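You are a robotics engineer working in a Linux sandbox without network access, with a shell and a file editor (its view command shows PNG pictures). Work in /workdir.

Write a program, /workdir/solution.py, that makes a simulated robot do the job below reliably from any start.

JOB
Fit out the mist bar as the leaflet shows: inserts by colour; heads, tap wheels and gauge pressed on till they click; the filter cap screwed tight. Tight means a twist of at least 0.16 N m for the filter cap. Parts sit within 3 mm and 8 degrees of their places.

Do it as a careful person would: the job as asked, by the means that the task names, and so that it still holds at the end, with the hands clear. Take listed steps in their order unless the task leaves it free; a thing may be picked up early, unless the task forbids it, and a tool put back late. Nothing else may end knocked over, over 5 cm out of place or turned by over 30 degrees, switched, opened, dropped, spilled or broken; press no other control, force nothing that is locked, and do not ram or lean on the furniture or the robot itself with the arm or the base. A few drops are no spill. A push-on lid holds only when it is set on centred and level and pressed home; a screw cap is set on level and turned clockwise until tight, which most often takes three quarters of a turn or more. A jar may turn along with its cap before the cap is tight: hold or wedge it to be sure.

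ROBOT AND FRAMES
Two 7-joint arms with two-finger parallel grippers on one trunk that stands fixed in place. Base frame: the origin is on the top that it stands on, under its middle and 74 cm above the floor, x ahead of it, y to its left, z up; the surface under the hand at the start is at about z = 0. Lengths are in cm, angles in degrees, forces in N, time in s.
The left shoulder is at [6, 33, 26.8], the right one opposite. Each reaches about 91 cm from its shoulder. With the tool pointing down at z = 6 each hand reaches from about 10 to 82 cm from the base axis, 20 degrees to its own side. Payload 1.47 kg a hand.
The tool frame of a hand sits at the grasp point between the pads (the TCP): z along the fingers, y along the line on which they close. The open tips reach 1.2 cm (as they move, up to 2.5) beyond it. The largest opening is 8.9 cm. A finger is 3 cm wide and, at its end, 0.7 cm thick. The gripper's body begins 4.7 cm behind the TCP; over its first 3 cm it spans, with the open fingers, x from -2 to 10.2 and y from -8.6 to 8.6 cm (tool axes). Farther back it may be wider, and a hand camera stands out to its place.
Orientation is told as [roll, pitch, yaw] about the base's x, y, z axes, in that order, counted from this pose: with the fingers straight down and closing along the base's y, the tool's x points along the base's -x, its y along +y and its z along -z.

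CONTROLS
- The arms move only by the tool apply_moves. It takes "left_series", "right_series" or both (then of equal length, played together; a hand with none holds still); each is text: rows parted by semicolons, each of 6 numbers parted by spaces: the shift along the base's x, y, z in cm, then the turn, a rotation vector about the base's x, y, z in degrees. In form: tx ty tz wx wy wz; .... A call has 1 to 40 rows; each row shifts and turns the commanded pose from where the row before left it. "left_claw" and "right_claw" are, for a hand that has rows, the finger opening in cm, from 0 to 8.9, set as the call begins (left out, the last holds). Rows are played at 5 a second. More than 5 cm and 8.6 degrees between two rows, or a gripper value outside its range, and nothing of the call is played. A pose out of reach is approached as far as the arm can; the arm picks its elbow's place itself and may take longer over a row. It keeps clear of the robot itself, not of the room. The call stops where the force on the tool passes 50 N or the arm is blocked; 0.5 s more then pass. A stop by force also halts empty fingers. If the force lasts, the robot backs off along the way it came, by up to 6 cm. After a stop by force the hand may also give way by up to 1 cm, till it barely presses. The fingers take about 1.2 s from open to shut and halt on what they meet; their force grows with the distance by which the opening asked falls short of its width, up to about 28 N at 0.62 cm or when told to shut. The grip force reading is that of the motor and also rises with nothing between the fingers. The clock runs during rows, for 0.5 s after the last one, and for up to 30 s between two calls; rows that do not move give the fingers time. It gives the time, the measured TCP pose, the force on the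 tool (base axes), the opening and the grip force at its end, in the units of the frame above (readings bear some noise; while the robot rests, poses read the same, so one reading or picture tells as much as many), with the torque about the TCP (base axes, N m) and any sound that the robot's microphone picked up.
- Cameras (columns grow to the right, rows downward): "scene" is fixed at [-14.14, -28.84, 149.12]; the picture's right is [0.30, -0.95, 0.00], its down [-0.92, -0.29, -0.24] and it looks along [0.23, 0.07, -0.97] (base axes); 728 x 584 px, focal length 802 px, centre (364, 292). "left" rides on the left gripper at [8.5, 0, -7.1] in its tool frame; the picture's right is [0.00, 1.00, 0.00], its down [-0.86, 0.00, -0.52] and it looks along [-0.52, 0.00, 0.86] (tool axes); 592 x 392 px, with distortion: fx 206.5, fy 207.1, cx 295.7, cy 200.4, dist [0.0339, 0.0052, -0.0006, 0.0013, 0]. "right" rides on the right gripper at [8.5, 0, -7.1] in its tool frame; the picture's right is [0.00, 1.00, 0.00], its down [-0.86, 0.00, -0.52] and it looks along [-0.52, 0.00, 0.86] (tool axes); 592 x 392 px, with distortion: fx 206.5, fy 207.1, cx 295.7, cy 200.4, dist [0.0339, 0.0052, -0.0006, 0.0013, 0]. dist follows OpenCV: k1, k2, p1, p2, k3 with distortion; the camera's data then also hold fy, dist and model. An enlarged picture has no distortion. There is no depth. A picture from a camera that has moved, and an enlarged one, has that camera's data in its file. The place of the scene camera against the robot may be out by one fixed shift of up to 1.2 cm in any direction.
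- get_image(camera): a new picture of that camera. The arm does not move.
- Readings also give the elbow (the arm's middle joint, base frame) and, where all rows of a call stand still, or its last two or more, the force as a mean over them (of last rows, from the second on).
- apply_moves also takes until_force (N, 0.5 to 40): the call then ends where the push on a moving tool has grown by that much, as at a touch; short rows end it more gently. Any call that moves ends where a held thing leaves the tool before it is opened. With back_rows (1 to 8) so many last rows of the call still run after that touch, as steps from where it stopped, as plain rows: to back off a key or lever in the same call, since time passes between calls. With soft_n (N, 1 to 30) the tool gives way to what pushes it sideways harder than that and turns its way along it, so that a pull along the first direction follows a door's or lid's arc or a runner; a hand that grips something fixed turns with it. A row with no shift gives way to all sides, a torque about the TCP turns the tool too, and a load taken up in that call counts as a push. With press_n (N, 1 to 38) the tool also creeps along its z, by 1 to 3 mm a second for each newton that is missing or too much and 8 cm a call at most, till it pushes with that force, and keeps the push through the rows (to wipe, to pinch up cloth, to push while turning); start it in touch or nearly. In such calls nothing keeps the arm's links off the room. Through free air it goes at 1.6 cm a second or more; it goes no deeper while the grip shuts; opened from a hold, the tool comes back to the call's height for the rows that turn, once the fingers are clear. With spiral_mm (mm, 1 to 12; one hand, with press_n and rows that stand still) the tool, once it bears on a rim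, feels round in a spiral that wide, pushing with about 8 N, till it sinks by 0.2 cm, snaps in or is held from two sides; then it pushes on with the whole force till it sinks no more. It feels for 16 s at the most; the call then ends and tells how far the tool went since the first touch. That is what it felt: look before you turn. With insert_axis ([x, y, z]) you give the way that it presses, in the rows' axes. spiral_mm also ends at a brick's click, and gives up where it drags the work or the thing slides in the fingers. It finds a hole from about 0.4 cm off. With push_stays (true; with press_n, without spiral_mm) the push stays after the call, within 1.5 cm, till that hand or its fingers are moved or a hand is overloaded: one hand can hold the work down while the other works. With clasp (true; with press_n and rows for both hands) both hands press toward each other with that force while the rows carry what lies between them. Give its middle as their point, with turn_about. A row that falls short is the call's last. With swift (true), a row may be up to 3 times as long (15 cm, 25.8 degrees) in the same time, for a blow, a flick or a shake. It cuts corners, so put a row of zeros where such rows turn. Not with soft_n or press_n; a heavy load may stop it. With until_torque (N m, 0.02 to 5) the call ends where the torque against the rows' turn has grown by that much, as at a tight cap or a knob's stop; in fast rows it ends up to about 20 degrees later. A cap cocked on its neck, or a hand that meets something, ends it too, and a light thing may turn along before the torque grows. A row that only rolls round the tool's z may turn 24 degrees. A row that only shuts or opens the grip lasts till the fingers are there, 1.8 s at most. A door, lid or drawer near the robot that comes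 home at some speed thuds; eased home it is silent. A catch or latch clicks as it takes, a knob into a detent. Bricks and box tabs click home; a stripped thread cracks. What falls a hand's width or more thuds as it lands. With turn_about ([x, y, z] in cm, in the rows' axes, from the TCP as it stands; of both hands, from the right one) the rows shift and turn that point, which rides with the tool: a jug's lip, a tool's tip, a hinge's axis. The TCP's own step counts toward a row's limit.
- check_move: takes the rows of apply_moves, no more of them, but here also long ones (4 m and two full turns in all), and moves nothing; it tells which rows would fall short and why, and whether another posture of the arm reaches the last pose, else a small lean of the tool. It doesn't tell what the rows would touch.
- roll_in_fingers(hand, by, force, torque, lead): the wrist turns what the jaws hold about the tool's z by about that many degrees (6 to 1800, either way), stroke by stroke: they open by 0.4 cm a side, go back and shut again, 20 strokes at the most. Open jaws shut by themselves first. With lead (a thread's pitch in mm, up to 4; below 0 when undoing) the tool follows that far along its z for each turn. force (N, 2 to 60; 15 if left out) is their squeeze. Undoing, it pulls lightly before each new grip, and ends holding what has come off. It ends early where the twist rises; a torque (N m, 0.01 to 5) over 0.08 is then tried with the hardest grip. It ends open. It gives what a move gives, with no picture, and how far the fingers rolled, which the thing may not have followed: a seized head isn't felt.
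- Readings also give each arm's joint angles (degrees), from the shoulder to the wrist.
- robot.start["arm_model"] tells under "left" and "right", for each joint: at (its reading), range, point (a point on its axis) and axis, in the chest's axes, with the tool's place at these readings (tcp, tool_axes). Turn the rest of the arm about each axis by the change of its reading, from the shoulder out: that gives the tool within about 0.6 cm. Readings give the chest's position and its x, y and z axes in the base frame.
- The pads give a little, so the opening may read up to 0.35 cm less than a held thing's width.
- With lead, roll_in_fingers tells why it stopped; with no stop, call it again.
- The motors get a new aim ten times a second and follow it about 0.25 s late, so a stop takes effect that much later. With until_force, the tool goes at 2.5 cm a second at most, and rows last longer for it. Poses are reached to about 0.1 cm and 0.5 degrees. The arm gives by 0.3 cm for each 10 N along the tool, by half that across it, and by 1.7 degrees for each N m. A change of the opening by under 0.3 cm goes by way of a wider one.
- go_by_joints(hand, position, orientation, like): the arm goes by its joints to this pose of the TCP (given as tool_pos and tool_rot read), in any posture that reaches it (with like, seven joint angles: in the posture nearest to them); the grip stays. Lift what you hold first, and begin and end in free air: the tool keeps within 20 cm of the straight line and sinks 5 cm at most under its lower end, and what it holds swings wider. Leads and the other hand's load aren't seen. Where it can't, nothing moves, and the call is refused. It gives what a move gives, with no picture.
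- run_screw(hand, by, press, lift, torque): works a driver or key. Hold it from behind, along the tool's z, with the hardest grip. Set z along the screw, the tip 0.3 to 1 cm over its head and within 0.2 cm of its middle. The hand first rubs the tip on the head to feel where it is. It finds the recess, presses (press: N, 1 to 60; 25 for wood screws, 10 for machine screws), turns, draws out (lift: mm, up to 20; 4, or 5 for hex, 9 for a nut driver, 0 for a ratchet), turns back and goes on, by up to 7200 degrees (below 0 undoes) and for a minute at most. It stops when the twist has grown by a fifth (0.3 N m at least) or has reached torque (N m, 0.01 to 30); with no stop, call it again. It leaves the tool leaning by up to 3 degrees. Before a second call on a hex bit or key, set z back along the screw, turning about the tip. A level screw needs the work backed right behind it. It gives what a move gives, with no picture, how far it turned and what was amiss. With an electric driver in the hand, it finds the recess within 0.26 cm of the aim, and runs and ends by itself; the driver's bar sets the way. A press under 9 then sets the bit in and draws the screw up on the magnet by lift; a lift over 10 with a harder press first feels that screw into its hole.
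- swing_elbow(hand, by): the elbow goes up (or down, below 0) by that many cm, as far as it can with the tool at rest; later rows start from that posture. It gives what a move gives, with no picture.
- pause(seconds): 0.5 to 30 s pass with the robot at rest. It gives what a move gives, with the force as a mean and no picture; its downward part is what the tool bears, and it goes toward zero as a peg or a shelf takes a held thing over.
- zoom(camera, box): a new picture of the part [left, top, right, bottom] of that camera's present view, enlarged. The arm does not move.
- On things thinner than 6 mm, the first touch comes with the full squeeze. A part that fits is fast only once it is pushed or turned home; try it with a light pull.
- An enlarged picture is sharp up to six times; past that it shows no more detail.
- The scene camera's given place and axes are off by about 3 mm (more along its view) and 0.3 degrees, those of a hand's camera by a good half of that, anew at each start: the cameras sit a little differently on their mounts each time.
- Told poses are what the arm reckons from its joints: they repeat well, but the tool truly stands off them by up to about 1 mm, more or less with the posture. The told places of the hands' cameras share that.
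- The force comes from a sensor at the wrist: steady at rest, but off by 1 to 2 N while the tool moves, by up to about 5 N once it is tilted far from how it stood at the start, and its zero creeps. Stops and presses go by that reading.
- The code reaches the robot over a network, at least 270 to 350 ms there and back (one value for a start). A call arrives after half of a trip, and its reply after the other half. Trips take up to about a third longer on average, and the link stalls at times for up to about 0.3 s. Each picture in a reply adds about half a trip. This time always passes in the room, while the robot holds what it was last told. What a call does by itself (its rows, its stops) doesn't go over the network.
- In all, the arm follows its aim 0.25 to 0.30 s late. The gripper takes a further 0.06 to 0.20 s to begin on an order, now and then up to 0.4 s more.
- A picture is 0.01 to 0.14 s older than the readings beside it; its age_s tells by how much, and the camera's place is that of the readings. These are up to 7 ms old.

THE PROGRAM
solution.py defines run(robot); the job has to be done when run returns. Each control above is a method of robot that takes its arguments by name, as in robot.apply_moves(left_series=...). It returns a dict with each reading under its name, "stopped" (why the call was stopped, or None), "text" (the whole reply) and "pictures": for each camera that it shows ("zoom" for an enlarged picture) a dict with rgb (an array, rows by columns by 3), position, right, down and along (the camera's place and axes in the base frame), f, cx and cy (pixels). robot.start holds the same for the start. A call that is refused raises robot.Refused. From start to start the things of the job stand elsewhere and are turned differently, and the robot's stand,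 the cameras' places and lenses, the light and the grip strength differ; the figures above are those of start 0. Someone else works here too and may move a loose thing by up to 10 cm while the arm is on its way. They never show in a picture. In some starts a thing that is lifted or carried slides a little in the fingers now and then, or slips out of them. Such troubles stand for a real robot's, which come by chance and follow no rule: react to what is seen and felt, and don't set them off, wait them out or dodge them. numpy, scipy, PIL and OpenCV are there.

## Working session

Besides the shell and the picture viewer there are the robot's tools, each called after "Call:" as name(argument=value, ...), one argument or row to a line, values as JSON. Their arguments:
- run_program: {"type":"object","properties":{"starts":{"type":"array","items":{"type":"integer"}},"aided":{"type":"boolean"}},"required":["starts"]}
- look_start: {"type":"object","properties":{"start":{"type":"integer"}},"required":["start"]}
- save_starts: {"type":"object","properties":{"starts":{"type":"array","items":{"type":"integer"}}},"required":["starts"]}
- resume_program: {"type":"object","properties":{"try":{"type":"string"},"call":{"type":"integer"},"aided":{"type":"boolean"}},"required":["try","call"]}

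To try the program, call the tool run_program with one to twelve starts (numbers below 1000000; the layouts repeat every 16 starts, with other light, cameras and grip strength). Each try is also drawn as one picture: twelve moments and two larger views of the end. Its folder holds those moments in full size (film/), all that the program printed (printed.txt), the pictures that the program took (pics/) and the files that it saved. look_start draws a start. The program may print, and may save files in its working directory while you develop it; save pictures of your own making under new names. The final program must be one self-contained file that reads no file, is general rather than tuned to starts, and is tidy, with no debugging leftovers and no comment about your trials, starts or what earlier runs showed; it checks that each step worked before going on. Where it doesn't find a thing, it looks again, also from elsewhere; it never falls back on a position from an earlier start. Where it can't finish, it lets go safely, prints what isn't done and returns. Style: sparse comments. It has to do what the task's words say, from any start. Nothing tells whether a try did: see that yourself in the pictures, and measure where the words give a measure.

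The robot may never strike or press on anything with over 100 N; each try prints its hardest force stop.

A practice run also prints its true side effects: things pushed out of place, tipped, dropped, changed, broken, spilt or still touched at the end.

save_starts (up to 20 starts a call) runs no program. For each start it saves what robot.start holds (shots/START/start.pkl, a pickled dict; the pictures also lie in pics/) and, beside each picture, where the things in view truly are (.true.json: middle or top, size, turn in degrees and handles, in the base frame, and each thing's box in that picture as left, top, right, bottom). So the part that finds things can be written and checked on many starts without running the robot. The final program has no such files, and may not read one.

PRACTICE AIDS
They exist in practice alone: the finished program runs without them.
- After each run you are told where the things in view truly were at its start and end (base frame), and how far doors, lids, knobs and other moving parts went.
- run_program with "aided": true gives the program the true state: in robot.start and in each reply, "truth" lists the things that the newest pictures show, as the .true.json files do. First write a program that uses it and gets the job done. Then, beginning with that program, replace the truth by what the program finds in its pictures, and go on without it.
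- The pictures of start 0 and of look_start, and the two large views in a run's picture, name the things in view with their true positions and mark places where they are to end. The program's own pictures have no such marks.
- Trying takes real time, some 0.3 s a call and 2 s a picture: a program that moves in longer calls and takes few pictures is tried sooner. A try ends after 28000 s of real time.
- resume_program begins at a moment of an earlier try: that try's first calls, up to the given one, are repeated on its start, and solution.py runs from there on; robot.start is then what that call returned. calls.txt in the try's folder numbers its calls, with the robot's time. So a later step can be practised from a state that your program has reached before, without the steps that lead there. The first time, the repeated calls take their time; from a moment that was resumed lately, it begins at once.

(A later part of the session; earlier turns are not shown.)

```bash
cd /workdir/dev; cat p5_arm.py; cat p6_grasp.py
```

```text
# ---------------------------------------------------------------- arms

TOOL_DOWN = np.diag([-1.0, 1.0, -1.0])
WIDE_OPEN, PAD_HALF, PAD_LENGTH = 8.9, 1.5, 4.3
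SHOULDER, WRIST_BACK, WRIST_ASIDE = 26.8, 24.7, 7.6
HOUSING_HALF, HOUSING_RADIUS = 5.5, 4.5
PARKED_JOINTS = [-41, -31, 0, 131, 0, 80, -86]


class Stuck(Exception):
    """A step did not go as planned."""


class Missing(Stuck):
    """A part is nowhere on the table."""


class Lost(Stuck):
    def __init__(self, kind, place):
        super().__init__(f"the {named(kind)} is not where it should be")
        self.kind, self.place = kind, place


def named(kind):
    return f"{kind} insert" if kind in INSERTS else kind


def attitude(yaw, tilt):
    """Tool axes; a positive tilt raises the camera's side."""
    return spin(UP * np.radians(yaw)) @ TOOL_DOWN @ spin([0, np.radians(tilt), 0])


def series(rows):
    return ";".join(" ".join(f"{v:.4f}" for v in row) for row in rows)


def tip_reach(gap):
    return float(np.interp(gap, (0, 1, 2, 3, 4, 5, 6, 8.9), (2.44, 2.52, 2.53, 2.49, 2.41, 2.29, 2.12, 1.23)))


def hand_pieces(gap):
    """The gripper as (corners in tool axes, margin), fingers first."""
    def piece(zs, xs, near, far, margin):
        return np.array([(x, y, z) for z, ys in zip(zs, (near, far)) for x in xs for y in ys], float), margin

    tip, y, pieces = tip_reach(gap), gap / 2, []
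    for s in (1, -1):
        pad, back = s * (y + np.array([0, 0.7])), s * (y + np.array([0.7, 1.3]))
        pieces += [piece((tip, tip - PAD_LENGTH), (-PAD_HALF, PAD_HALF), pad, pad, 0.12),
                   piece((tip - 1, tip - PAD_LENGTH), (-0.8, 0.8), back, back, 0.1),
                   piece((tip - 3.7, tip - 7.3), (-1.5, 1.5), (s * y, s * (y + 2.4)), (0, s * (y + 5.2)), 0.4)]
    return pieces + [piece((-4.7, -8), (-2, 3.8), (-5.3, 5.3), (-5.3, 5.3), 0.7),
                     piece((-8, -18), (-3.8, 3.8), (-5.3, 5.3), (-5.3, 5.3), 0.8),
                     piece((-18, -28.5), (-4, 4), (-4, 4), (-4, 4), 1.0),
                     piece((-9.3, -14), (-5.8, -3.8), (-2.2, 2.2), (-2.2, 2.2), 0.4),
                     piece((-6.4, -9.8), (3.8, 10.5), (-1.9, 1.9), (-1.9, 1.9), 0.7)]


@lru_cache
def hand_points(gap):
    points, margins = [], []
    for corners, margin in hand_pieces(gap):
        c = corners.reshape(2, 2, 2, 3)
        sizes = [np.linalg.norm(np.diff(c, axis=k), axis=-1).max() for k in range(3)]
        shares = [np.linspace(0, 1, int(size / (0.3 + 1.4 * margin)) + 2) for size in sizes]
        grid = np.array([f for f in itertools.product(*shares) if min(f) == 0 or max(f) == 1])
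        a, b, d = (np.c_[1 - f, f] for f in grid.T)
        points.append(np.einsum("ni,nj,nk,ijkl->nl", a, b, d, c))
        margins.append(np.full(len(grid), margin))
    return np.vstack(points), np.concatenate(margins)


class Arm:
    """One arm with its camera. A pose is (x, y, z, yaw, tilt)."""

    def __init__(self, robot, name):
        self.robot, self.name, self.state = robot, name, robot.start
        self.side = 1 if name == "left" else -1
        shoulder = np.array(robot.start["arm_model"][name]["point"][1], float)
        self.base = (shoulder + robot.start["chest position"]) * [1, 1, 0]
        self.other_base = self.base * [1, -1, 1]
        self.fix = np.zeros(6)
        self.lens = View(robot.start["pictures"][name])
        self.mount = (self.lens.told_eye - self.position) @ self.rotation
        self.mount_axes = self.lens.told_axes @ self.rotation
        self.heard, self.held, self.parked = [], None, False

    def reading(self, key):
        return np.array(self.state[f"{self.name}_{key}"], float)

    @property
    def position(self):
        return self.reading("tool_pos")

    @property
    def rotation(self):
        return Rotation.from_euler("xyz", self.reading("tool_rot"), degrees=True).as_matrix() @ TOOL_DOWN

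    @property
    def gap(self):
        return float(self.reading("finger_gap"))

    @property
    def roll(self):
        """The bearing of the wrist from the tool's axis, in tool axes."""
        return 180 + self.side * self.reading("joint angles")[6]

    @property
    def pose(self):
        r = self.rotation
        yaw, wound = bearing(r[:, 1]) - 90, self.azimuth(self.position) + self.roll
        return np.r_[self.position, wound + turned(yaw - wound), np.degrees(np.arctan2(r[2, 0], -r[2, 2]))]

    def azimuth(self, point):
        return bearing(point[:2] - self.base[:2])

    def twist(self, pose):
        """Yaw against the arm's own direction; the wrist cannot pass through 0 or 360."""
        return (pose[3] - self.azimuth(pose)) % 360

    def wrist(self, pose):
        """The wrist's middle with the elbow up, and the direction from the tool's axis toward it."""
        along = attitude(*pose[3:])[:, 2]
        behind = pose[:3] - WRIST_BACK * along
        elbow = self.base + 52 * UP + 0.2 * (behind - self.base) * [1, 1, 0] - behind
        aside = unit(elbow - along * (elbow @ along))
        return behind + WRIST_ASIDE * aside, aside

    def housing(self, pose, roll=None):
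        """Points along the wrist's crosswise housing, at that roll or else at the likely one."""
        axes = attitude(*pose[3:])
        aside = self.wrist(pose)[1] if roll is None else axes @ heading(roll)
        middle = pose[:3] - WRIST_BACK * axes[:, 2] + WRIST_ASIDE * aside
        return middle + np.outer((-1, 0, 1), HOUSING_HALF * np.cross(axes[:, 2], aside))

    def stretch(self, pose):
        return np.linalg.norm(self.wrist(pose)[0] - self.base - SHOULDER * UP)

    def within_reach(self, pose):
        wrist, aside = self.wrist(pose)
        twist, roll = self.twist(pose), bearing(aside @ attitude(*pose[3:])) % 360
        return (flat(wrist - WRIST_ASIDE * aside, self.base) > 17.8 and abs(twist - roll) < 130
                and np.linalg.norm(wrist - self.base - SHOULDER * UP) < 63.3
                and min(twist, roll) > 12 and max(twist, roll) < 348
                and min(flat(point, self.other_base) for point in (pose, wrist)) > 21)

    def hull(self, pose, gap, held):
        """Points on the hand, what it holds and the wrist, each with the margin that it needs."""
        points, margins = hand_points(round(gap, 1))
        extra = held.corners[::2] if held else np.zeros((0, 3))
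        points = np.vstack([pose[:3] + np.vstack([points, extra]) @ attitude(*pose[3:]).T, self.housing(pose)])
        return points, np.r_[margins, np.full(len(extra), 0.2), np.full(3, HOUSING_RADIUS + 0.5)]

    def lowest(self, pose, gap):
        """The height of the lowest point of hand and wrist, whichever way the wrist is turned."""
        points, margins = self.hull(pose, gap, self.held)
        return min(np.min(points[:, 2] - margins), self.housing(pose, 145)[:, 2].min() - HOUSING_RADIUS)

    def clearance(self, pose, gap, obstacles, held=None, floor=-9.0):
        """Room to spare between the hand, with what it holds, and the obstacles or the robot itself."""
        points, margins = self.hull(pose, gap, held)
        room = min(np.min(points[:, 2] - margins) - floor,
                   np.min(np.hypot(*(points - self.base)[:, :2].T) - np.where(points[:, 2] < 9.5, 8.0, 7.0)),
                   np.min(np.linalg.norm(points - self.other_base - SHOULDER * UP, axis=1) - margins) - 12)
        for thing in obstacles:
            if thing.distance(pose[:3]) < (14 if abs(pose[4]) < 20 else 34):
                spare = np.min(thing.distance(points) - margins)
                room = min(room, max(spare, spare / thing.give))
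        return room

    def holding(self):
        return self.held is not None and abs(self.gap - 2 * self.held.shape.radius) < 0.45

    def carried(self):
        return self.held.moved(self.rotation, self.position)

    def path(self, start, goal, stride, turn):
        """Poses from start to goal, swinging about the arm's base."""
        a, b = (np.r_[flat(p, self.base), self.azimuth(p), p[2:]] for p in (start, goal))
        b[3] = b[1] + self.twist(goal)
        if not -12 < a[3] - a[1] < 372:
            a[3] = a[1] + self.twist(start)
        length = np.linalg.norm((b - a)[:3] * [1, np.radians(max(a[0], b[0])), 1])
        count = int(max(1, np.ceil(length / stride), np.ceil(np.hypot(*(b - a)[3:]) / turn)))
        steps = a + (b - a) * np.arange(1, count + 1)[:, None] / count
        return [np.r_[(self.base + s[0] * heading(s[1]))[:2], s[2:]] for s in steps]

    def rows(self, goals, stride, turn, rest=0):
        pose, rotation, rows = self.pose, self.rotation, []
        for goal in goals:
            for step in self.path(pose, np.array(goal, float), stride, turn):
                after = attitude(*step[3:])
                change = Rotation.from_matrix(after @ rotation.T).as_rotvec(degrees=True)
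                rows.append(np.r_[step[:3] - pose[:3], change])
                pose, rotation = step, after
            rows += [np.zeros(6)] * rest
        return rows

    def ask(self, control, **arguments):
        try:
            return getattr(self.robot, control)(**arguments)
        except self.robot.Refused as refusal:
            raise Stuck(str(refusal)) from refusal

    def call(self, control, **arguments):
        self.state = self.ask(control, **arguments)
        self.heard += [line for line in self.state["text"].splitlines() if line.startswith("heard")]
        return self.state["stopped"]

    def heard_click(self):
        return any("snap" in sound or "click" in sound for sound in self.heard)

    def play(self, rows, gap=None, **options):
        self.parked = False
        if gap is not None:
            options[f"{self.name}_claw"] = float(np.clip(gap, 0, WIDE_OPEN))
        for first in range(0, len(rows), 40):
            stopped = self.call("apply_moves", **{f"{self.name}_series": series(rows[first:first + 40])}, **options)
            if stopped:
                return stopped
        return None

    def go(self, *goals, gap=None):
        """Moves through free air."""
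        stopped = self.play(self.rows(goals, 7, 18, rest=1), gap, swift=True)
        if stopped or np.linalg.norm(self.position - goals[-1][:3]) > 1.0:
            raise Stuck(f"the {self.name} arm stopped on its way")

    @property
    def tangled(self):
        """Whether the elbow has swung out or a link has turned over, which costs reach."""
        aside = (self.reading("elbow") - self.base) @ heading(self.azimuth(self.position) + 90)
        return abs(aside) > 17 or np.abs(self.reading("joint angles")[[2, 4]]).max() > 90

    def untangle(self):
        with suppress(Stuck):
            self.call("go_by_joints", hand=self.name, position=self.position.tolist(),
                      orientation=self.reading("tool_rot").tolist(), like=PARKED_JOINTS)

    def reaches(self, *goals):
        rows = self.rows(goals, 7, 18)
        if len(rows) > 40:
            rows = self.rows(goals, 15, 40)[:40]
        return "fall short" not in self.ask("check_move", **{f"{self.name}_series": series(rows)})["text"]

    def feel(self, *goals, force, stride=0.5):
        """Moves slowly and leaves no push behind; true where a touch ended the move."""
        touched = bool(self.play(self.rows(goals, stride, 3, rest=1), until_force=force))
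        if not touched and np.linalg.norm(self.reading("ft_force")) > 5:
            self.play([np.r_[np.clip(self.position - goals[-1][:3], -1, 1), 0, 0, 0]])
        return touched

    def back_off(self):
        """Rises, then draws toward the middle of its reach."""
        raised = self.pose + [0, 0, 6, 0, 0]
        radial = np.clip(35 - flat(raised, self.base), -6, 6) * heading(self.azimuth(raised))
        self.feel(raised, raised + np.r_[radial, 0, 0], force=5, stride=1)

    def grip(self, gap):
        self.play([np.zeros(6)] * 3, gap)

    def picture(self, point, zoom):
        """An enlarged picture centred on the point."""
        q = self.mount_axes @ ((point - self.position) @ self.rotation - self.mount)
        half = self.lens.size / 2 / zoom
        centre = np.clip(self.lens.c + self.lens.f * q[:2] / max(q[2], 1.0), half, self.lens.size - half)
        reply = self.ask("zoom", camera=self.name, box=np.r_[centre - half, centre + half].tolist())
        view = View(reply["pictures"]["zoom"], self.fix.copy())
        view.hand = [Block(self.position + corners @ self.rotation.T) for corners, _ in hand_pieces(self.gap)[:6]]
        return view

    def viewpoint(self, point, yaw, tilt, distance):
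        """The pose that shows the point clear of the fingers, in the upper half of the picture."""
        sight = unit(self.mount_axes[2] - 0.44 * self.mount_axes[1])
        return np.r_[point - attitude(yaw, tilt) @ (self.mount + distance * sight), yaw, tilt]


# ---------------------------------------------------------------- grasps

LOWEST_TILT, HIGHEST_TILT = -32, 71
STEEP, VERY_STEEP = 40, 62  # from these tilts on, the wrist can hang down to the parts, and to the table
FINAL_TILTS = (0, -15, -25, -30, 20, 45, 60, 65, 70)
CRAMPED = 15  # with the wrist nearer to the shoulder than this, the elbow has to swing out


@dataclass
class Grasp:
    arm: Arm
    pose: np.ndarray
    gap: float
    held: Solid  # the part in tool axes
    final_tilt: float  # the tool's tilt for setting it down
    lying: bool  # whether it then lies
    edge: int  # how far out toward an edge of the pads it is held, from -2 to 2
    room: float
    merit: float

    def unlike(self, other):
        """By how many degrees two grasps of a part differ."""
        return (abs(turned(self.pose[3] - other.pose[3])) + abs(self.pose[4] - other.pose[4])
                + abs(self.final_tilt - other.final_tilt) + 90 * (self.arm is not other.arm)
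                + 25 * abs(self.edge - other.edge))


def down_in_tool(tilt):
    return attitude(0, tilt).T @ -UP


@lru_cache(maxsize=None)
def pad_spot(kind, axis_tilt, first, last, edge):
    """Where on the pads a part is held best when it is turned between two supports.

    `axis_tilt` is the tool's tilt at which the part stands upright; `first` and `last` are the tool's
    tilt and the height of the part's centre over the support. Returns the centre in tool axes and the
    length of the contact.
    """
    shape = SHAPES[kind]
    tip = tip_reach(2 * shape.radius)
    if axis_tilt == last[0] == 0:
        return np.array([0, 0, tip + shape.tips - shape.height / 2]), 1.5
    centres = np.array([(x, 0, z) for x in np.arange(-3.5, 3.5, 0.1) for z in np.arange(-1, 4.5, 0.1)])
    heights = np.linspace(*shape.band, 30)
    contact = centres[:, None] - (heights - shape.height / 2)[:, None] * down_in_tool(axis_tilt)
    depth = np.minimum(PAD_HALF - np.abs(contact[..., 0]),
                       PAD_LENGTH / 2 - np.abs(contact[..., 2] - tip + PAD_LENGTH / 2))
    length = ramp(depth, 0, 0.3).mean(1) * np.ptp(shape.band)
    spare = np.min([height + (centres - tip * UP) @ down_in_tool(tilt) - PAD_HALF * abs(down_in_tool(tilt)[0])
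                    for tilt, height in (first, last)], axis=0)
    merit = np.minimum(length, 1.5 if first[0] == last[0] else 2.0) + 0.6 * np.minimum(spare, 0.9)
    if edge:
        merit = 0.5 * merit + (length > 1 - 0.3 * abs(edge)) * (9 + edge * centres @ down_in_tool(first[0] + 90))
    best = np.argmax(np.where(spare >= 0.15, merit, -1))
    return centres[best], float(length[best])


def approaches(part, outward):
    """Yields (part, yaw, lean): the fingers close across the part, and tilting by `lean` would right it."""
    if part.lean < 1:
        yield from ((part, outward + turn, 0) for turn in range(0, 360, 15))
    elif part.lean > 179:
        yield from ((part, outward + turn, lean) for turn in range(0, 360, 15) for lean in (180, -180))
    else:
        for way in [part, part.flipped()] if part.kind in REVERSIBLE and part.lean > 60 else [part]:
            for aside in (0, 7, -7, 14, -14):
                yield way, bearing(way.axis) + 180 + aside, way.lean
                yield way, bearing(way.axis) + aside, -way.lean


def grasps(part, arms, obstacles):
    """The ways to take the part that leave room, to set it down standing or else lying."""
    shape = part.shape
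    support = max(level for level in (*LEVELS, BAR_TOP) if level < max(part.centre[2] - part.depth, 0) + 0.1)
    near = [thing for thing in obstacles if thing.distance(part.centre) < 36]
    nearest = min(arms, key=lambda arm: flat(part.centre, arm.base))
    hemmed = flat(part.centre, nearest.base) < 15 or any(thing.distance(part.centre) < 1.5 for thing in near)
    edges = range(-2, 3) if hemmed else (0,)
    ways = approaches(part, nearest.azimuth(part.centre))
    for (way, yaw, lean), final, lying, edge in itertools.product(ways, FINAL_TILTS, (False, True), edges):
        axis_tilt = final + 90 * np.sign(lean) * lying
        tilt = axis_tilt - lean
        if not LOWEST_TILT <= tilt <= HIGHEST_TILT or lying and abs(lean) < 60:
            continue
        centre, contact = pad_spot(part.kind, axis_tilt, (round(tilt), round(part.centre[2] - support, 2)),
                                   (final, shape.radius if lying else shape.height / 2), edge)
        pose = np.r_[part.centre - attitude(yaw, tilt) @ centre, yaw, tilt]
        held = Solid(part.kind, centre, -down_in_tool(axis_tilt))
        askew = angle(attitude(yaw, tilt) @ held.axis, way.axis)
        slack = 0.5 * np.ptp(shape.band) * np.sin(np.radians(askew))
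        for arm in [arm for arm in arms if contact > 0.35 and arm.within_reach(pose)]:
            openings = []
            for extra in (0.8, 0.5, 0.25):
                gap = 2 * (shape.radius + extra + slack)
                room = arm.clearance(pose, gap, near)
                if room > -0.35:
                    openings.append((2 * min(room, 0.5) - (room < 0.2) - 2 * (room < 0) + extra, gap, room))
                if not -0.9 < room < 0.2:
                    break
            if openings:
                merit, gap, room = max(openings)
                merit += (1.5 * min(contact, 1.2) - 0.04 * askew - 2.2 * lying - 0.5 * abs(edge)
                          - 0.01 * max(abs(tilt), abs(final)) - 0.08 * max(tilt - VERY_STEEP, 0)
                          - 0.01 * flat(pose, arm.base) - 0.1 * max(30 - flat(pose, arm.other_base), 0)
                          - max(CRAMPED - arm.stretch(pose), 0))
                yield Grasp(arm, pose, gap, held, final, lying, edge, room, merit)


def pose_for(held, point, yaw, tilt):
    """The pose that brings the held part's lowest point, under its centre, to the point."""
    carried = held.moved(attitude(yaw, tilt), 0)
    return np.r_[point + UP * carried.depth - carried.centre, yaw, tilt]


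def level_tilt(held, near):
    """The tilt, close to `near`, at which the held part stands or lies level."""
    upright = np.degrees(np.arctan2(held.axis[0], -held.axis[2]))
    return near + turned(4 * (upright - near)) / 4
```

```bash
cd /workdir; grep -n "" runs/030_start152/log.txt | sed -n '1,2000p' | awk '/#22[5-9]|#23[0-9]|#24[0-9]|#25[0-9]|#26[0-9]/{f=1} f{print; c++} c>90{exit}' | cut -c1-420
```

```text
274:  #225 399.6 R [43.17 -0.10 9.55 270.70 0.00] F[0.2, 0.2, 0.4] g1.20 j[33, 16, 9, 121, -3] {'until_force': 6} 
275:  #226 401.8 R [43.21 -0.07 8.08 270.70 0.00] F[0.1, 0.3, 0.3] g1.20 j[33, 17, 9, 122, -4] {'until_force': 3.5} 
276:  #227 403.6 R [43.22 -0.07 7.47 270.70 0.00] F[0.4, 0.2, 0.9] g1.20 j[33, 18, 9, 122, -4] {'until_force': 3.5} ['stopped in row 5 (right hand): the force on the tool changed by as much as was asked; the commanded pose now l']
277:  #228 405.8 R [43.21 -0.07 7.47 270.70 0.00] F[0.3, 0.2, 0.2] g2.07 j[33, 18, 9, 122, -4] {'right_claw': 2.1} 
278:  #229 407.0 R [43.19 -0.12 10.64 270.70 0.00] F[0.0, 0.3, 0.1] g2.07 j[33, 14, 9, 121, -3]  
279:  #230 408.9 R [43.19 -0.11 10.64 270.70 0.00] F[0.1, 0.1, 0.2] g0.00 j[33, 14, 9, 120, -3] {'right_claw': 0.0} 
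280:  #231 412.1 R [43.25 -0.05 8.42 270.70 -0.10] F[-0.1, 0.0, 0.9] g0.00 j[33, 17, 9, 121, -4] {'until_force': 3} ['stopped in row 12 (right hand): the force on the tool changed by as much as was asked; the commanded pose now ']
281:press  R <blue y4.4> 3 -> -0.02
282:fit  R <blue y4.4> -> True
283:  #233 417.1 R [18.32 -34.52 21.71 183.44 -24.90] F[0.5, 0.4, 0.5] g0.00 j[4, -51, -5, 157, -5]  
284:  #234 pic
285:locate <red [14.81 -34.72 1.60] l0.2 h-45 s0.99> 1 -> <red [14.74 -34.73 1.50] l0.0 h-70 s1.00>
286:examine  R <red [14.72 -34.75 1.62] l0.3 h-109 s0.95> 183.67 False -> [<red [14.74 -34.73 1.50] l0.0 h-70 s1.00> []]
287:  #235 check R [[16.75 -34.60 11.00 183.80 -30.00] [16.75 -34.60 7.00 183.80 -30.00] [16.75 -34.60 3.57 183.80 -30.00]] l short: row 3, 4 (row 3: the arm would meet the robot's body; short by 3.5 cm and 0.0 degrees; another posture of the arm reaches the last pose)
288:  #236 check R [[24.27 -35.26 21.71 183.44 -24.90] [22.68 -35.48 11.00 183.80 -30.00] [16.75 -34.60 7.00 183.80 -30.00] [16.75 -34.60 3.57 183.80 -30.00]] l short: row 6 (row 6: the arm would meet the robot's body; short by 3.4 cm and 0.0 degrees; another posture of the arm reaches the last pose)
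289:  #237 check R [[45.71 -37.90 21.71 183.44 0.00] [45.58 -38.88 11.00 183.80 0.00] [16.75 -34.60 11.00 183.80 -30.00] [16.75 -34.60 7.00 183.80 -30.00] [16.75 -34.60 3.57 183.80 -30.00]] l short: row 12, 13 (row 12: the arm would meet the robot's body; short by 3.5 cm and 0.0 degrees; another posture of the arm reaches the last pose)
290:  #238 check R [[24.27 -35.26 21.71 183.44 -24.90] [45.71 -37.90 21.71 183.44 0.00] [45.58 -38.88 11.00 183.80 0.00] [22.68 -35.48 11.00 183.80 -30.00] [16.75 -34.60 7.00 183.80 -30.00] [16.75 -34.60 3.57 183.80 -30.00]] l short: row 14 (row 14: the arm would meet the robot's body; short by 2.9 cm and 0.0 degrees; another posture of the arm reaches the last pose)
291:  #239 check R [[16.54 -35.61 11.00 153.80 -30.00] [16.54 -35.61 7.00 153.80 -30.00] [16.54 -35.61 3.57 153.80 -30.00]] l short: row 3, 4 (row 3: the arm would meet the robot's body; short by 3.4 cm and 0.0 degrees; another posture of the arm reaches the last pose)
292:  #240 check R [[24.27 -35.26 21.71 183.44 -24.90] [22.37 -37.06 11.00 153.80 -30.00] [16.54 -35.61 7.00 153.80 -30.00] [16.54 -35.61 3.57 153.80 -30.00]] l short: row 6 (row 6: the arm would meet the robot's body; short by 2.6 cm and 0.0 degrees; another posture of the arm reaches the last pose)
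293:  #241 check R [[45.71 -37.90 21.71 183.44 0.00] [44.83 -42.64 11.00 153.80 0.00] [16.54 -35.61 11.00 153.80 -30.00] [16.54 -35.61 7.00 153.80 -30.00] [16.54 -35.61 3.57 153.80 -30.00]] l short: row 12, 13 (row 12: the arm would meet the robot's body; short by 3.4 cm and 0.0 degrees; another posture of the arm reaches the last pose)
294:  #242 check R [[24.27 -35.26 21.71 183.44 -24.90] [45.71 -37.90 21.71 183.44 0.00] [44.83 -42.64 11.00 153.80 0.00] [22.37 -37.06 11.00 153.80 -30.00] [16.54 -35.61 7.00 153.80 -30.00] [16.54 -35.61 3.57 153.80 -30.00]] l short: row 14 (row 14: the arm would meet the robot's body; short by 2.8 cm and 0.0 degrees; another posture of the arm reaches the last pose)
295:  #244 425.5 R [16.81 -34.67 7.02 183.80 -30.10] F[0.4, 0.3, 0.5] g2.80 j[4, -30, -8, 173, -7] {'right_claw': 2.800001345505843} 
296:  #245 pic
297:locate <red [14.74 -34.73 1.50] l0.0 h-70 s1.00> 2 -> <red [14.74 -34.75 1.50] l0.0 h-102 s0.97>
298:  #246 429.8 R [16.97 -34.59 3.80 183.80 -29.90] F[0.4, 0.1, 0.7] g2.80 j[4, -22, -8, 174, -7] {'until_force': 4} 
299:  #247 431.9 R [16.97 -34.59 3.81 183.80 -29.80] F[0.3, 0.1, 0.6] g1.20 j[4, -22, -8, 174, -7] {'right_claw': 0.0} 
300:pick  <red [14.74 -34.73 1.50] l0.0 h-70 s1.00> <red y8.8> [] -> <right [16.89 -34.61 3.83 183.67 -30.00] gap2.8 fin-30 e2 room0.05 held[-0.70 0.00 3.10]>
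301:  #248 check R [[16.97 -34.59 13.50 183.80 -29.80] [21.81 -54.81 13.50 125.92 -30.00] [21.81 -54.81 5.90 125.92 -30.00] [21.81 -54.81 3.80 125.92 -30.00]] l short: row 1, 2 (row 1: the arm would meet the robot's body; short by 4.1 cm and 0.0 degrees; another posture of the arm reaches the last pose)
302:  #249 check R [[16.97 -34.59 13.50 183.80 -29.80] [32.73 -36.88 13.50 183.80 0.00] [25.10 -52.09 13.50 135.00 0.00] [21.81 -54.81 13.50 125.92 -30.00] [21.81 -54.81 5.90 125.92 -30.00] [21.81 -54.81 3.80 125.92 -30.00]] l short: row 1, 2 (row 1: the arm would meet the robot's body; short by 4.1 cm and 0.0 degrees; another posture of the arm reaches the last pose)
303:  #250 check R [[16.97 -34.59 16.00 183.80 -29.80] [21.81 -54.81 16.00 125.92 -30.00] [21.81 -54.81 5.90 125.92 -30.00] [21.81 -54.81 3.80 125.92 -30.00]] l short: row 1, 2 (row 1: the arm would meet the robot's body; short by 5.3 cm and 0.0 degrees; another posture of the arm reaches the last pose)
304:  #251 check R [[16.97 -34.59 16.00 183.80 -29.80] [45.60 -38.74 16.00 183.80 0.00] [34.29 -61.28 16.00 135.00 0.00] [21.81 -54.81 16.00 125.92 -30.00] [21.81 -54.81 5.90 125.92 -30.00] [21.81 -54.81 3.80 125.92 -30.00]] l short: row 1, 2 (row 1: the arm would meet the robot's body; short by 5.3 cm and 0.0 degrees; another posture of the arm reaches the last pose)
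305:  #252 check R [[16.97 -34.59 13.50 183.80 -29.80] [18.69 -54.31 13.50 35.92 -30.00] [18.69 -54.31 5.90 35.92 -30.00] [18.69 -54.31 3.80 35.92 -30.00]] l short: row 1, 2 (row 1: the arm would meet the robot's body; short by 4.1 cm and 0.0 degrees; another posture of the arm reaches the last pose)
306:  #253 check R [[16.97 -34.59 13.50 183.80 -29.80] [32.73 -36.88 13.50 183.80 0.00] [25.10 -52.09 13.50 50.18 0.00] [18.69 -54.31 13.50 35.92 -30.00] [18.69 -54.31 5.90 35.92 -30.00] [18.69 -54.31 3.80 35.92 -30.00]] l short: row 1, 2 (row 1: the arm would meet the robot's body; short by 4.1 cm and 0.0 degrees; another posture of the arm reaches the last pose)
307:  #254 check R [[16.97 -34.59 16.00 183.80 -29.80] [18.69 -54.31 16.00 35.92 -30.00] [18.69 -54.31 5.90 35.92 -30.00] [18.69 -54.31 3.80 35.92 -30.00]] l short: row 1, 2, 3 (row 1: the arm would meet the robot's body; short by 5.3 cm and 0.0 degrees; another posture of the arm reaches the last pose)
308:  #255 check R [[16.97 -34.59 16.00 183.80 -29.80] [45.60 -38.74 16.00 183.80 0.00] [34.29 -61.28 16.00 50.18 0.00] [18.69 -54.31 16.00 35.92 -30.00] [18.69 -54.31 5.90 35.92 -30.00] [18.69 -54.31 3.80 35.92 -30.00]] l short: row 1, 2 (row 1: the arm would meet the robot's body; short by 5.3 cm and 0.0 degrees; another posture of the arm reaches the last pose)
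309:  #256 check R [[16.97 -34.59 13.50 183.80 -29.80] [36.17 -25.46 13.50 194.04 -30.00] [36.17 -25.46 5.90 194.04 -30.00] [36.17 -25.46 3.80 194.04 -30.00]] l short: row 1, 2 (row 1: the arm would meet the robot's body; short by 4.1 cm and 0.0 degrees; another posture of the arm reaches the last pose)
310:  #257 check R [[16.97 -34.59 13.50 183.80 -29.80] [45.60 -38.74 13.50 183.80 0.00] [44.81 -23.30 13.50 194.04 0.00] [36.17 -25.46 13.50 194.04 -30.00] [36.17 -25.46 5.90 194.04 -30.00] [36.17 -25.46 3.80 194.04 -30.00]] l short: row 1, 2 (row 1: the arm would meet the robot's body; short by 4.1 cm and 0.0 degrees; another posture of the arm reaches the last pose)
311:  #258 check R [[16.97 -34.59 13.50 183.80 -29.80] [32.73 -36.88 13.50 183.80 0.00] [32.20 -26.45 13.50 194.04 0.00] [36.17 -25.46 13.50 194.04 -30.00] [36.17 -25.46 5.90 194.04 -30.00] [36.17 -25.46 3.80 194.04 -30.00]] l short: row 1, 2 (row 1: the arm would meet the robot's body; short by 4.1 cm and 0.0 degrees; another posture of the arm reaches the last pose)
312:  #259 check R [[16.97 -34.59 16.00 183.80 -29.80] [36.17 -25.46 16.00 194.04 -30.00] [36.17 -25.46 5.90 194.04 -30.00] [36.17 -25.46 3.80 194.04 -30.00]] l short: row 1, 2 (row 1: the arm would meet the robot's body; short by 5.3 cm and 0.0 degrees; another posture of the arm reaches the last pose)
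313:  #260 check R [[16.97 -34.59 13.50 183.80 -29.80] [33.46 -23.83 13.50 284.04 -30.00] [33.46 -23.83 5.90 284.04 -30.00] [33.46 -23.83 3.80 284.04 -30.00]] l short: row 1, 2 (row 1: the arm would meet the robot's body; short by 4.1 cm and 0.0 degrees; another posture of the arm reaches the last pose)
314:  #261 check R [[16.97 -34.59 13.50 183.80 -29.80] [45.60 -38.74 13.50 183.80 0.00] [43.95 -20.32 13.50 284.04 0.00] [33.46 -23.83 13.50 284.04 -30.00] [33.46 -23.83 5.90 284.04 -30.00] [33.46 -23.83 3.80 284.04 -30.00]] l short: row 1, 2 (row 1: the arm would meet the robot's body; short by 4.1 cm and 0.0 degrees; another posture of the arm reaches the last pose)
315:  #262 check R [[16.97 -34.59 13.50 183.80 -29.80] [32.73 -36.88 13.50 183.80 0.00] [31.62 -24.44 13.50 284.04 0.00] [33.46 -23.83 13.50 284.04 -30.00] [33.46 -23.83 5.90 284.04 -30.00] [33.46 -23.83 3.80 284.04 -30.00]] l short: row 1, 2 (row 1: the arm would meet the robot's body; short by 4.1 cm and 0.0 degrees; another posture of the arm reaches the last pose)
316:  #263 check R [[16.97 -34.59 16.00 183.80 -29.80] [33.46 -23.83 16.00 284.04 -30.00] [33.46 -23.83 5.90 284.04 -30.00] [33.46 -23.83 3.80 284.04 -30.00]] l short: row 1, 2 (row 1: the arm would meet the robot's body; short by 5.3 cm and 0.0 degrees; another posture of the arm reaches the last pose)
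317:  #264 check R [[16.97 -34.59 13.50 183.80 -29.80] [37.74 -31.92 13.50 181.94 -30.00] [37.74 -31.92 5.90 181.94 -30.00] [37.74 -31.92 3.80 181.94 -30.00]] l short: row 1, 2 (row 1: the arm would meet the robot's body; short by 4.1 cm and 0.0 degrees; another posture of the arm reaches the last pose)
318:  #265 check R [[16.97 -34.59 13.50 183.80 -29.80] [45.60 -38.74 13.50 183.80 0.00] [45.99 -31.64 13.50 181.94 0.00] [37.74 -31.92 13.50 181.94 -30.00] [37.74 -31.92 5.90 181.94 -30.00] [37.74 -31.92 3.80 181.94 -30.00]] l short: row 1, 2 (row 1: the arm would meet the robot's body; short by 4.1 cm and 0.0 degrees; another posture of the arm reaches the last pose)
319:  #266 check R [[16.97 -34.59 13.50 183.80 -29.80] [32.73 -36.88 13.50 183.80 0.00] [32.99 -32.08 13.50 181.94 0.00] [37.74 -31.92 13.50 181.94 -30.00] [37.74 -31.92 5.90 181.94 -30.00] [37.74 -31.92 3.80 181.94 -30.00]] l short: row 1, 2 (row 1: the arm would meet the robot's body; short by 4.1 cm and 0.0 degrees; another posture of the arm reaches the last pose)
320:  #267 check R [[16.97 -34.59 16.00 183.80 -29.80] [37.74 -31.92 16.00 181.94 -30.00] [37.74 -31.92 5.90 181.94 -30.00] [37.74 -31.92 3.80 181.94 -30.00]] l short: row 1, 2 (row 1: the arm would meet the robot's body; short by 5.3 cm and 0.0 degrees; another posture of the arm reaches the last pose)
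321:  #268 check R [[16.97 -34.59 13.50 183.80 -29.80] [34.31 -30.10 13.50 301.94 -30.00] [34.31 -30.10 5.90 301.94 -30.00] [34.31 -30.10 3.80 301.94 -30.00]] l short: row 1, 2 (row 1: the arm would meet the robot's body; short by 4.1 cm and 0.0 degrees; another posture of the arm reaches the last pose)
322:  #269 check R [[16.97 -34.59 13.50 183.80 -29.80] [45.60 -38.74 13.50 183.80 0.00] [45.80 -28.92 13.50 301.94 0.00] [34.31 -30.10 13.50 301.94 -30.00] [34.31 -30.10 5.90 301.94 -30.00] [34.31 -30.10 3.80 301.94 -30.00]] l short: row 1, 2 (row 1: the arm would meet the robot's body; short by 4.1 cm and 0.0 degrees; another posture of the arm reaches the last pose)
323:  #270 check R [[16.97 -34.59 13.50 183.80 -29.80] [32.73 -36.88 13.50 183.80 0.00] [32.87 -30.25 13.50 301.94 0.00] [34.31 -30.10 13.50 301.94 -30.00] [34.31 -30.10 5.90 301.94 -30.00] [34.31 -30.10 3.80 301.94 -30.00]] l short: row 1, 2 (row 1: the arm would meet the robot's body; short by 4.1 cm and 0.0 degrees; another posture of the arm reaches the last pose)
324:  #271 check R [[16.97 -34.59 16.00 183.80 -29.80] [34.31 -30.10 16.00 301.94 -30.00] [34.31 -30.10 5.90 301.94 -30.00] [34.31 -30.10 3.80 301.94 -30.00]] l short: row 1, 2 (row 1: the arm would meet the robot's body; short by 5.3 cm and 0.0 degrees; another posture of the arm reaches the last pose)
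325:  #272 check R [[16.97 -34.59 13.50 183.80 -29.80] [20.08 -52.54 13.50 241.14 -30.00] [20.08 -52.54 5.90 241.14 -30.00] [20.08 -52.54 3.80 241.14 -30.00]] l short: row 1, 2 (row 1: the arm would meet the robot's body; short by 4.1 cm and 0.0 degrees; another posture of the arm reaches the last pose)
326:  #273 check R [[16.97 -34.59 13.50 183.80 -29.80] [32.73 -36.88 13.50 183.80 0.00] [25.10 -52.09 13.50 250.38 0.00] [20.08 -52.54 13.50 241.14 -30.00] [20.08 -52.54 5.90 241.14 -30.00] [20.08 -52.54 3.80 241.14 -30.00]] l short: row 1, 2 (row 1: the arm would meet the robot's body; short by 4.1 cm and 0.0 degrees; another posture of the arm reaches the last pose)
327:  #274 check R [[16.97 -34.59 16.00 183.80 -29.80] [20.08 -52.54 16.00 241.14 -30.00] [20.08 -52.54 5.90 241.14 -30.00] [20.08 -52.54 3.80 241.14 -30.00]] l short: row 1, 2 (row 1: the arm would meet the robot's body; short by 5.3 cm and 0.0 degrees; another posture of the arm reaches the last pose)
328:  #275 check R [[16.97 -34.59 16.00 183.80 -29.80] [45.60 -38.74 16.00 183.80 0.00] [34.29 -61.28 16.00 250.38 0.00] [20.08 -52.54 16.00 241.14 -30.00] [20.08 -52.54 5.90 241.14 -30.00] [20.08 -52.54 3.80 241.14 -30.00]] l short: row 1, 2 (row 1: the arm would meet the robot's body; short by 5.3 cm and 0.0 degrees; another posture of the arm reaches the last pose)
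329:  #276 check R [[16.97 -34.59 13.50 183.80 -29.80] [36.02 -28.18 13.50 103.35 -30.00] [36.02 -28.18 5.90 103.35 -30.00] [36.02 -28.18 3.80 103.35 -30.00]] l short: row 1, 2 (row 1: the arm would meet the robot's body; short by 4.1 cm and 0.0 degrees; another posture of the arm reaches the last pose)
330:  #277 check R [[16.97 -34.59 13.50 183.80 -29.80] [45.60 -38.74 13.50 183.80 0.00] [45.50 -26.66 13.50 103.35 0.00] [36.02 -28.18 13.50 103.35 -30.00] [36.02 -28.18 5.90 103.35 -30.00] [36.02 -28.18 3.80 103.35 -30.00]] l short: row 1, 2 (row 1: the arm would meet the robot's body; short by 4.1 cm and 0.0 degrees; another posture of the arm reaches the last pose)
331:  #278 check R [[16.97 -34.59 13.50 183.80 -29.80] [32.73 -36.88 13.50 183.80 0.00] [32.67 -28.72 13.50 103.35 0.00] [36.02 -28.18 13.50 103.35 -30.00] [36.02 -28.18 5.90 103.35 -30.00] [36.02 -28.18 3.80 103.35 -30.00]] l short: row 1, 2 (row 1: the arm would meet the robot's body; short by 4.1 cm and 0.0 degrees; another posture of the arm reaches the last pose)
332:  #279 check R [[16.97 -34.59 16.00 183.80 -29.80] [36.02 -28.18 16.00 103.35 -30.00] [36.02 -28.18 5.90 103.35 -30.00] [36.02 -28.18 3.80 103.35 -30.00]] l short: row 1, 2 (row 1: the arm would meet the robot's body; short by 5.3 cm and 0.0 degrees; another posture of the arm reaches the last pose)
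333:  #280 check R [[16.97 -34.59 13.50 183.80 -29.80] [20.29 -12.56 13.50 319.92 -30.00] [20.29 -12.56 5.90 319.92 -30.00] [20.29 -12.56 3.80 319.92 -30.00]] l short: row 1, 2 (row 1: the arm would meet the robot's body; short by 4.1 cm and 0.0 degrees; another posture of the arm reaches the last pose)
334:  #281 check R [[16.97 -34.59 13.50 183.80 -29.80] [45.60 -38.74 13.50 183.80 0.00] [34.29 -4.72 13.50 309.84 0.00] [20.29 -12.56 13.50 319.92 -30.00] [20.29 -12.56 5.90 319.92 -30.00] [20.29 -12.56 3.80 319.92 -30.00]] l short: row 1, 2 (row 1: the arm would meet the robot's body; short by 4.1 cm and 0.0 degrees; another posture of the arm reaches the last pose)
335:  #282 check R [[16.97 -34.59 13.50 183.80 -29.80] [32.73 -36.88 13.50 183.80 0.00] [25.10 -13.91 13.50 309.84 0.00] [20.29 -12.56 13.50 319.92 -30.00] [20.29 -12.56 5.90 319.92 -30.00] [20.29 -12.56 3.80 319.92 -30.00]] l short: row 1, 2 (row 1: the arm would meet the robot's body; short by 4.1 cm and 0.0 degrees; another posture of the arm reaches the last pose)
336:  #283 check R [[16.97 -34.59 16.00 183.80 -29.80] [20.29 -12.56 16.00 319.92 -30.00] [20.29 -12.56 5.90 319.92 -30.00] [20.29 -12.56 3.80 319.92 -30.00]] l short: row 1, 2, 3 (row 1: the arm would meet the robot's body; short by 5.3 cm and 0.0 degrees; another posture of the arm reaches the last pose)
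337:  #284 check R [[16.97 -34.59 13.50 183.80 -29.80] [23.71 -15.44 13.50 139.92 -30.00] [23.71 -15.44 5.90 139.92 -30.00] [23.71 -15.44 3.80 139.92 -30.00]] l short: row 1, 2 (row 1: the arm would meet the robot's body; short by 4.1 cm and 0.0 degrees; another posture of the arm reaches the last pose)
338:  #285 check R [[16.97 -34.59 13.50 183.80 -29.80] [45.60 -38.74 13.50 183.80 0.00] [34.41 -4.83 13.50 139.92 0.00] [23.71 -15.44 13.50 139.92 -30.00] [23.71 -15.44 5.90 139.92 -30.00] [23.71 -15.44 3.80 139.92 -30.00]] l short: row 1, 2 (row 1: the arm would meet the robot's body; short by 4.1 cm and 0.0 degrees; another posture of the arm reaches the last pose)
339:  #286 check R [[16.97 -34.59 13.50 183.80 -29.80] [32.73 -36.88 13.50 183.80 0.00] [25.18 -13.99 13.50 139.92 0.00] [23.71 -15.44 13.50 139.92 -30.00] [23.71 -15.44 5.90 139.92 -30.00] [23.71 -15.44 3.80 139.92 -30.00]] l short: row 1, 2 (row 1: the arm would meet the robot's body; short by 4.1 cm and 0.0 degrees; another posture of the arm reaches the last pose)
340:  #287 check R [[16.97 -34.59 16.00 183.80 -29.80] [23.71 -15.44 16.00 139.92 -30.00] [23.71 -15.44 5.90 139.92 -30.00] [23.71 -15.44 3.80 139.92 -30.00]] l short: row 1, 2 (row 1: the arm would meet the robot's body; short by 5.3 cm and 0.0 degrees; another posture of the arm reaches the last pose)
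341:!! there is no free spot to set a part down
342:  #288 check R [[16.97 -34.59 13.50 183.80 -29.80] [21.81 -54.81 13.50 125.92 -30.00] [21.81 -54.81 5.90 125.92 -30.00] [21.81 -54.81 3.80 125.92 -30.00]] l short: row 1, 2 (row 1: the arm would meet the robot's body; short by 4.1 cm and 0.0 degrees; another posture of the arm reaches the last pose)
343:  #289 check R [[16.97 -34.59 13.50 183.80 -29.80] [32.73 -36.88 13.50 183.80 0.00] [25.10 -52.09 13.50 135.00 0.00] [21.81 -54.81 13.50 125.92 -30.00] [21.81 -54.81 5.90 125.92 -30.00] [21.81 -54.81 3.80 125.92 -30.00]] l short: row 1, 2 (row 1: the arm would meet the robot's body; short by 4.1 cm and 0.0 degrees; another posture of the arm reaches the last pose)
344:  #290 check R [[16.97 -34.59 16.00 183.80 -29.80] [21.81 -54.81 16.00 125.92 -30.00] [21.81 -54.81 5.90 125.92 -30.00] [21.81 -54.81 3.80 125.92 -30.00]] l short: row 1, 2 (row 1: the arm would meet the robot's body; short by 5.3 cm and 0.0 degrees; another posture of the arm reaches the last pose)
345:  #291 check R [[16.97 -34.59 16.00 183.80 -29.80] [45.60 -38.74 16.00 183.80 0.00] [34.29 -61.28 16.00 135.00 0.00] [21.81 -54.81 16.00 125.92 -30.00] [21.81 -54.81 5.90 125.92 -30.00] [21.81 -54.81 3.80 125.92 -30.00]] l short: row 1, 2 (row 1: the arm would meet the robot's body; short by 5.3 cm and 0.0 degrees; another posture of the arm reaches the last pose)
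346:  #292 check R [[16.97 -34.59 13.50 183.80 -29.80] [18.69 -54.31 13.50 35.92 -30.00] [18.69 -54.31 5.90 35.92 -30.00] [18.69 -54.31 3.80 35.92 -30.00]] l short: row 1, 2 (row 1: the arm would meet the robot's body; short by 4.1 cm and 0.0 degrees; another posture of the arm reaches the last pose)
347:  #293 check R [[16.97 -34.59 13.50 183.80 -29.80] [32.73 -36.88 13.50 183.80 0.00] [25.10 -52.09 13.50 50.18 0.00] [18.69 -54.31 13.50 35.92 -30.00] [18.69 -54.31 5.90 35.92 -30.00] [18.69 -54.31 3.80 35.92 -30.00]] l short: row 1, 2 (row 1: the arm would meet the robot's body; short by 4.1 cm and 0.0 degrees; another posture of the arm reaches the last pose)
348:  #294 check R [[16.97 -34.59 16.00 183.80 -29.80] [18.69 -54.31 16.00 35.92 -30.00] [18.69 -54.31 5.90 35.92 -30.00] [18.69 -54.31 3.80 35.92 -30.00]] l short: row 1, 2, 3 (row 1: the arm would meet the robot's body; short by 5.3 cm and 0.0 degrees; another posture of the arm reaches the last pose)
349:  #295 check R [[16.97 -34.59 16.00 183.80 -29.80] [45.60 -38.74 16.00 183.80 0.00] [34.29 -61.28 16.00 50.18 0.00] [18.69 -54.31 16.00 35.92 -30.00] [18.69 -54.31 5.90 35.92 -30.00] [18.69 -54.31 3.80 35.92 -30.00]] l short: row 1, 2 (row 1: the arm would meet the robot's body; short by 5.3 cm and 0.0 degrees; another posture of the arm reaches the last pose)
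350:  #296 check R [[16.97 -34.59 13.50 183.80 -29.80] [36.17 -25.46 13.50 194.04 -30.00] [36.17 -25.46 5.90 194.04 -30.00] [36.17 -25.46 3.80 194.04 -30.00]] l short: row 1, 2 (row 1: the arm would meet the robot's body; short by 4.1 cm and 0.0 degrees; another posture of the arm reaches the last pose)
351:  #297 check R [[16.97 -34.59 13.50 183.80 -29.80] [45.60 -38.74 13.50 183.80 0.00] [44.81 -23.30 13.50 194.04 0.00] [36.17 -25.46 13.50 194.04 -30.00] [36.17 -25.46 5.90 194.04 -30.00] [36.17 -25.46 3.80 194.04 -30.00]] l short: row 1, 2 (row 1: the arm would meet the robot's body; short by 4.1 cm and 0.0 degrees; another posture of the arm reaches the last pose)
352:  #298 check R [[16.97 -34.59 13.50 183.80 -29.80] [32.73 -36.88 13.50 183.80 0.00] [32.20 -26.45 13.50 194.04 0.00] [36.17 -25.46 13.50 194.04 -30.00] [36.17 -25.46 5.90 194.04 -30.00] [36.17 -25.46 3.80 194.04 -30.00]] l short: row 1, 2 (row 1: the arm would meet the robot's body; short by 4.1 cm and 0.0 degrees; another posture of the arm reaches the last pose)
353:  #299 check R [[16.97 -34.59 16.00 183.80 -29.80] [36.17 -25.46 16.00 194.04 -30.00] [36.17 -25.46 5.90 194.04 -30.00] [36.17 -25.46 3.80 194.04 -30.00]] l short: row 1, 2 (row 1: the arm would meet the robot's body; short by 5.3 cm and 0.0 degrees; another posture of the arm reaches the last pose)
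354:  #300 check R [[16.97 -34.59 13.50 183.80 -29.80] [33.46 -23.83 13.50 284.04 -30.00] [33.46 -23.83 5.90 284.04 -30.00] [33.46 -23.83 3.80 284.04 -30.00]] l short: row 1, 2 (row 1: the arm would meet the robot's body; short by 4.1 cm and 0.0 degrees; another posture of the arm reaches the last pose)
355:  #301 check R [[16.97 -34.59 13.50 183.80 -29.80] [45.60 -38.74 13.50 183.80 0.00] [43.95 -20.32 13.50 284.04 0.00] [33.46 -23.83 13.50 284.04 -30.00] [33.46 -23.83 5.90 284.04 -30.00] [33.46 -23.83 3.80 284.04 -30.00]] l short: row 1, 2 (row 1: the arm would meet the robot's body; short by 4.1 cm and 0.0 degrees; another posture of the arm reaches the last pose)
356:  #302 check R [[16.97 -34.59 13.50 183.80 -29.80] [32.73 -36.88 13.50 183.80 0.00] [31.62 -24.44 13.50 284.04 0.00] [33.46 -23.83 13.50 284.04 -30.00] [33.46 -23.83 5.90 284.04 -30.00] [33.46 -23.83 3.80 284.04 -30.00]] l short: row 1, 2 (row 1: the arm would meet the robot's body; short by 4.1 cm and 0.0 degrees; another posture of the arm reaches the last pose)
357:  #303 check R [[16.97 -34.59 16.00 183.80 -29.80] [33.46 -23.83 16.00 284.04 -30.00] [33.46 -23.83 5.90 284.04 -30.00] [33.46 -23.83 3.80 284.04 -30.00]] l short: row 1, 2 (row 1: the arm would meet the robot's body; short by 5.3 cm and 0.0 degrees; another posture of the arm reaches the last pose)
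358:  #304 check R [[16.97 -34.59 13.50 183.80 -29.80] [37.74 -31.92 13.50 181.94 -30.00] [37.74 -31.92 5.90 181.94 -30.00] [37.74 -31.92 3.80 181.94 -30.00]] l short: row 1, 2 (row 1: the arm would meet the robot's body; short by 4.1 cm and 0.0 degrees; another posture of the arm reaches the last pose)
359:  #305 check R [[16.97 -34.59 13.50 183.80 -29.80] [45.60 -38.74 13.50 183.80 0.00] [45.99 -31.64 13.50 181.94 0.00] [37.74 -31.92 13.50 181.94 -30.00] [37.74 -31.92 5.90 181.94 -30.00] [37.74 -31.92 3.80 181.94 -30.00]] l short: row 1, 2 (row 1: the arm would meet the robot's body; short by 4.1 cm and 0.0 degrees; another posture of the arm reaches the last pose)
360:  #306 check R [[16.97 -34.59 13.50 183.80 -29.80] [32.73 -36.88 13.50 183.80 0.00] [32.99 -32.08 13.50 181.94 0.00] [37.74 -31.92 13.50 181.94 -30.00] [37.74 -31.92 5.90 181.94 -30.00] [37.74 -31.92 3.80 181.94 -30.00]] l short: row 1, 2 (row 1: the arm would meet the robot's body; short by 4.1 cm and 0.0 degrees; another posture of the arm reaches the last pose)
361:  #307 check R [[16.97 -34.59 16.00 183.80 -29.80] [37.74 -31.92 16.00 181.94 -30.00] [37.74 -31.92 5.90 181.94 -30.00] [37.74 -31.92 3.80 181.94 -30.00]] l short: row 1, 2 (row 1: the arm would meet the robot's body; short by 5.3 cm and 0.0 degrees; another posture of the arm reaches the last pose)
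362:  #308 check R [[16.97 -34.59 13.50 183.80 -29.80] [34.31 -30.10 13.50 301.94 -30.00] [34.31 -30.10 5.90 301.94 -30.00] [34.31 -30.10 3.80 301.94 -30.00]] l short: row 1, 2 (row 1: the arm would meet the robot's body; short by 4.1 cm and 0.0 degrees; another posture of the arm reaches the last pose)
363:  #309 check R [[16.97 -34.59 13.50 183.80 -29.80] [45.60 -38.74 13.50 183.80 0.00] [45.80 -28.92 13.50 301.94 0.00] [34.31 -30.10 13.50 301.94 -30.00] [34.31 -30.10 5.90 301.94 -30.00] [34.31 -30.10 3.80 301.94 -30.00]] l short: row 1, 2 (row 1: the arm would meet the robot's body; short by 4.1 cm and 0.0 degrees; another posture of the arm reaches the last pose)
364:  #310 check R [[16.97 -34.59 13.50 183.80 -29.80] [32.73 -36.88 13.50 183.80 0.00] [32.87 -30.25 13.50 301.94 0.00] [34.31 -30.10 13.50 301.94 -30.00] [34.31 -30.10 5.90 301.94 -30.00] [34.31 -30.10 3.80 301.94 -30.00]] l short: row 1, 2 (row 1: the arm would meet the robot's body; short by 4.1 cm and 0.0 degrees; another posture of the arm reaches the last pose)
```

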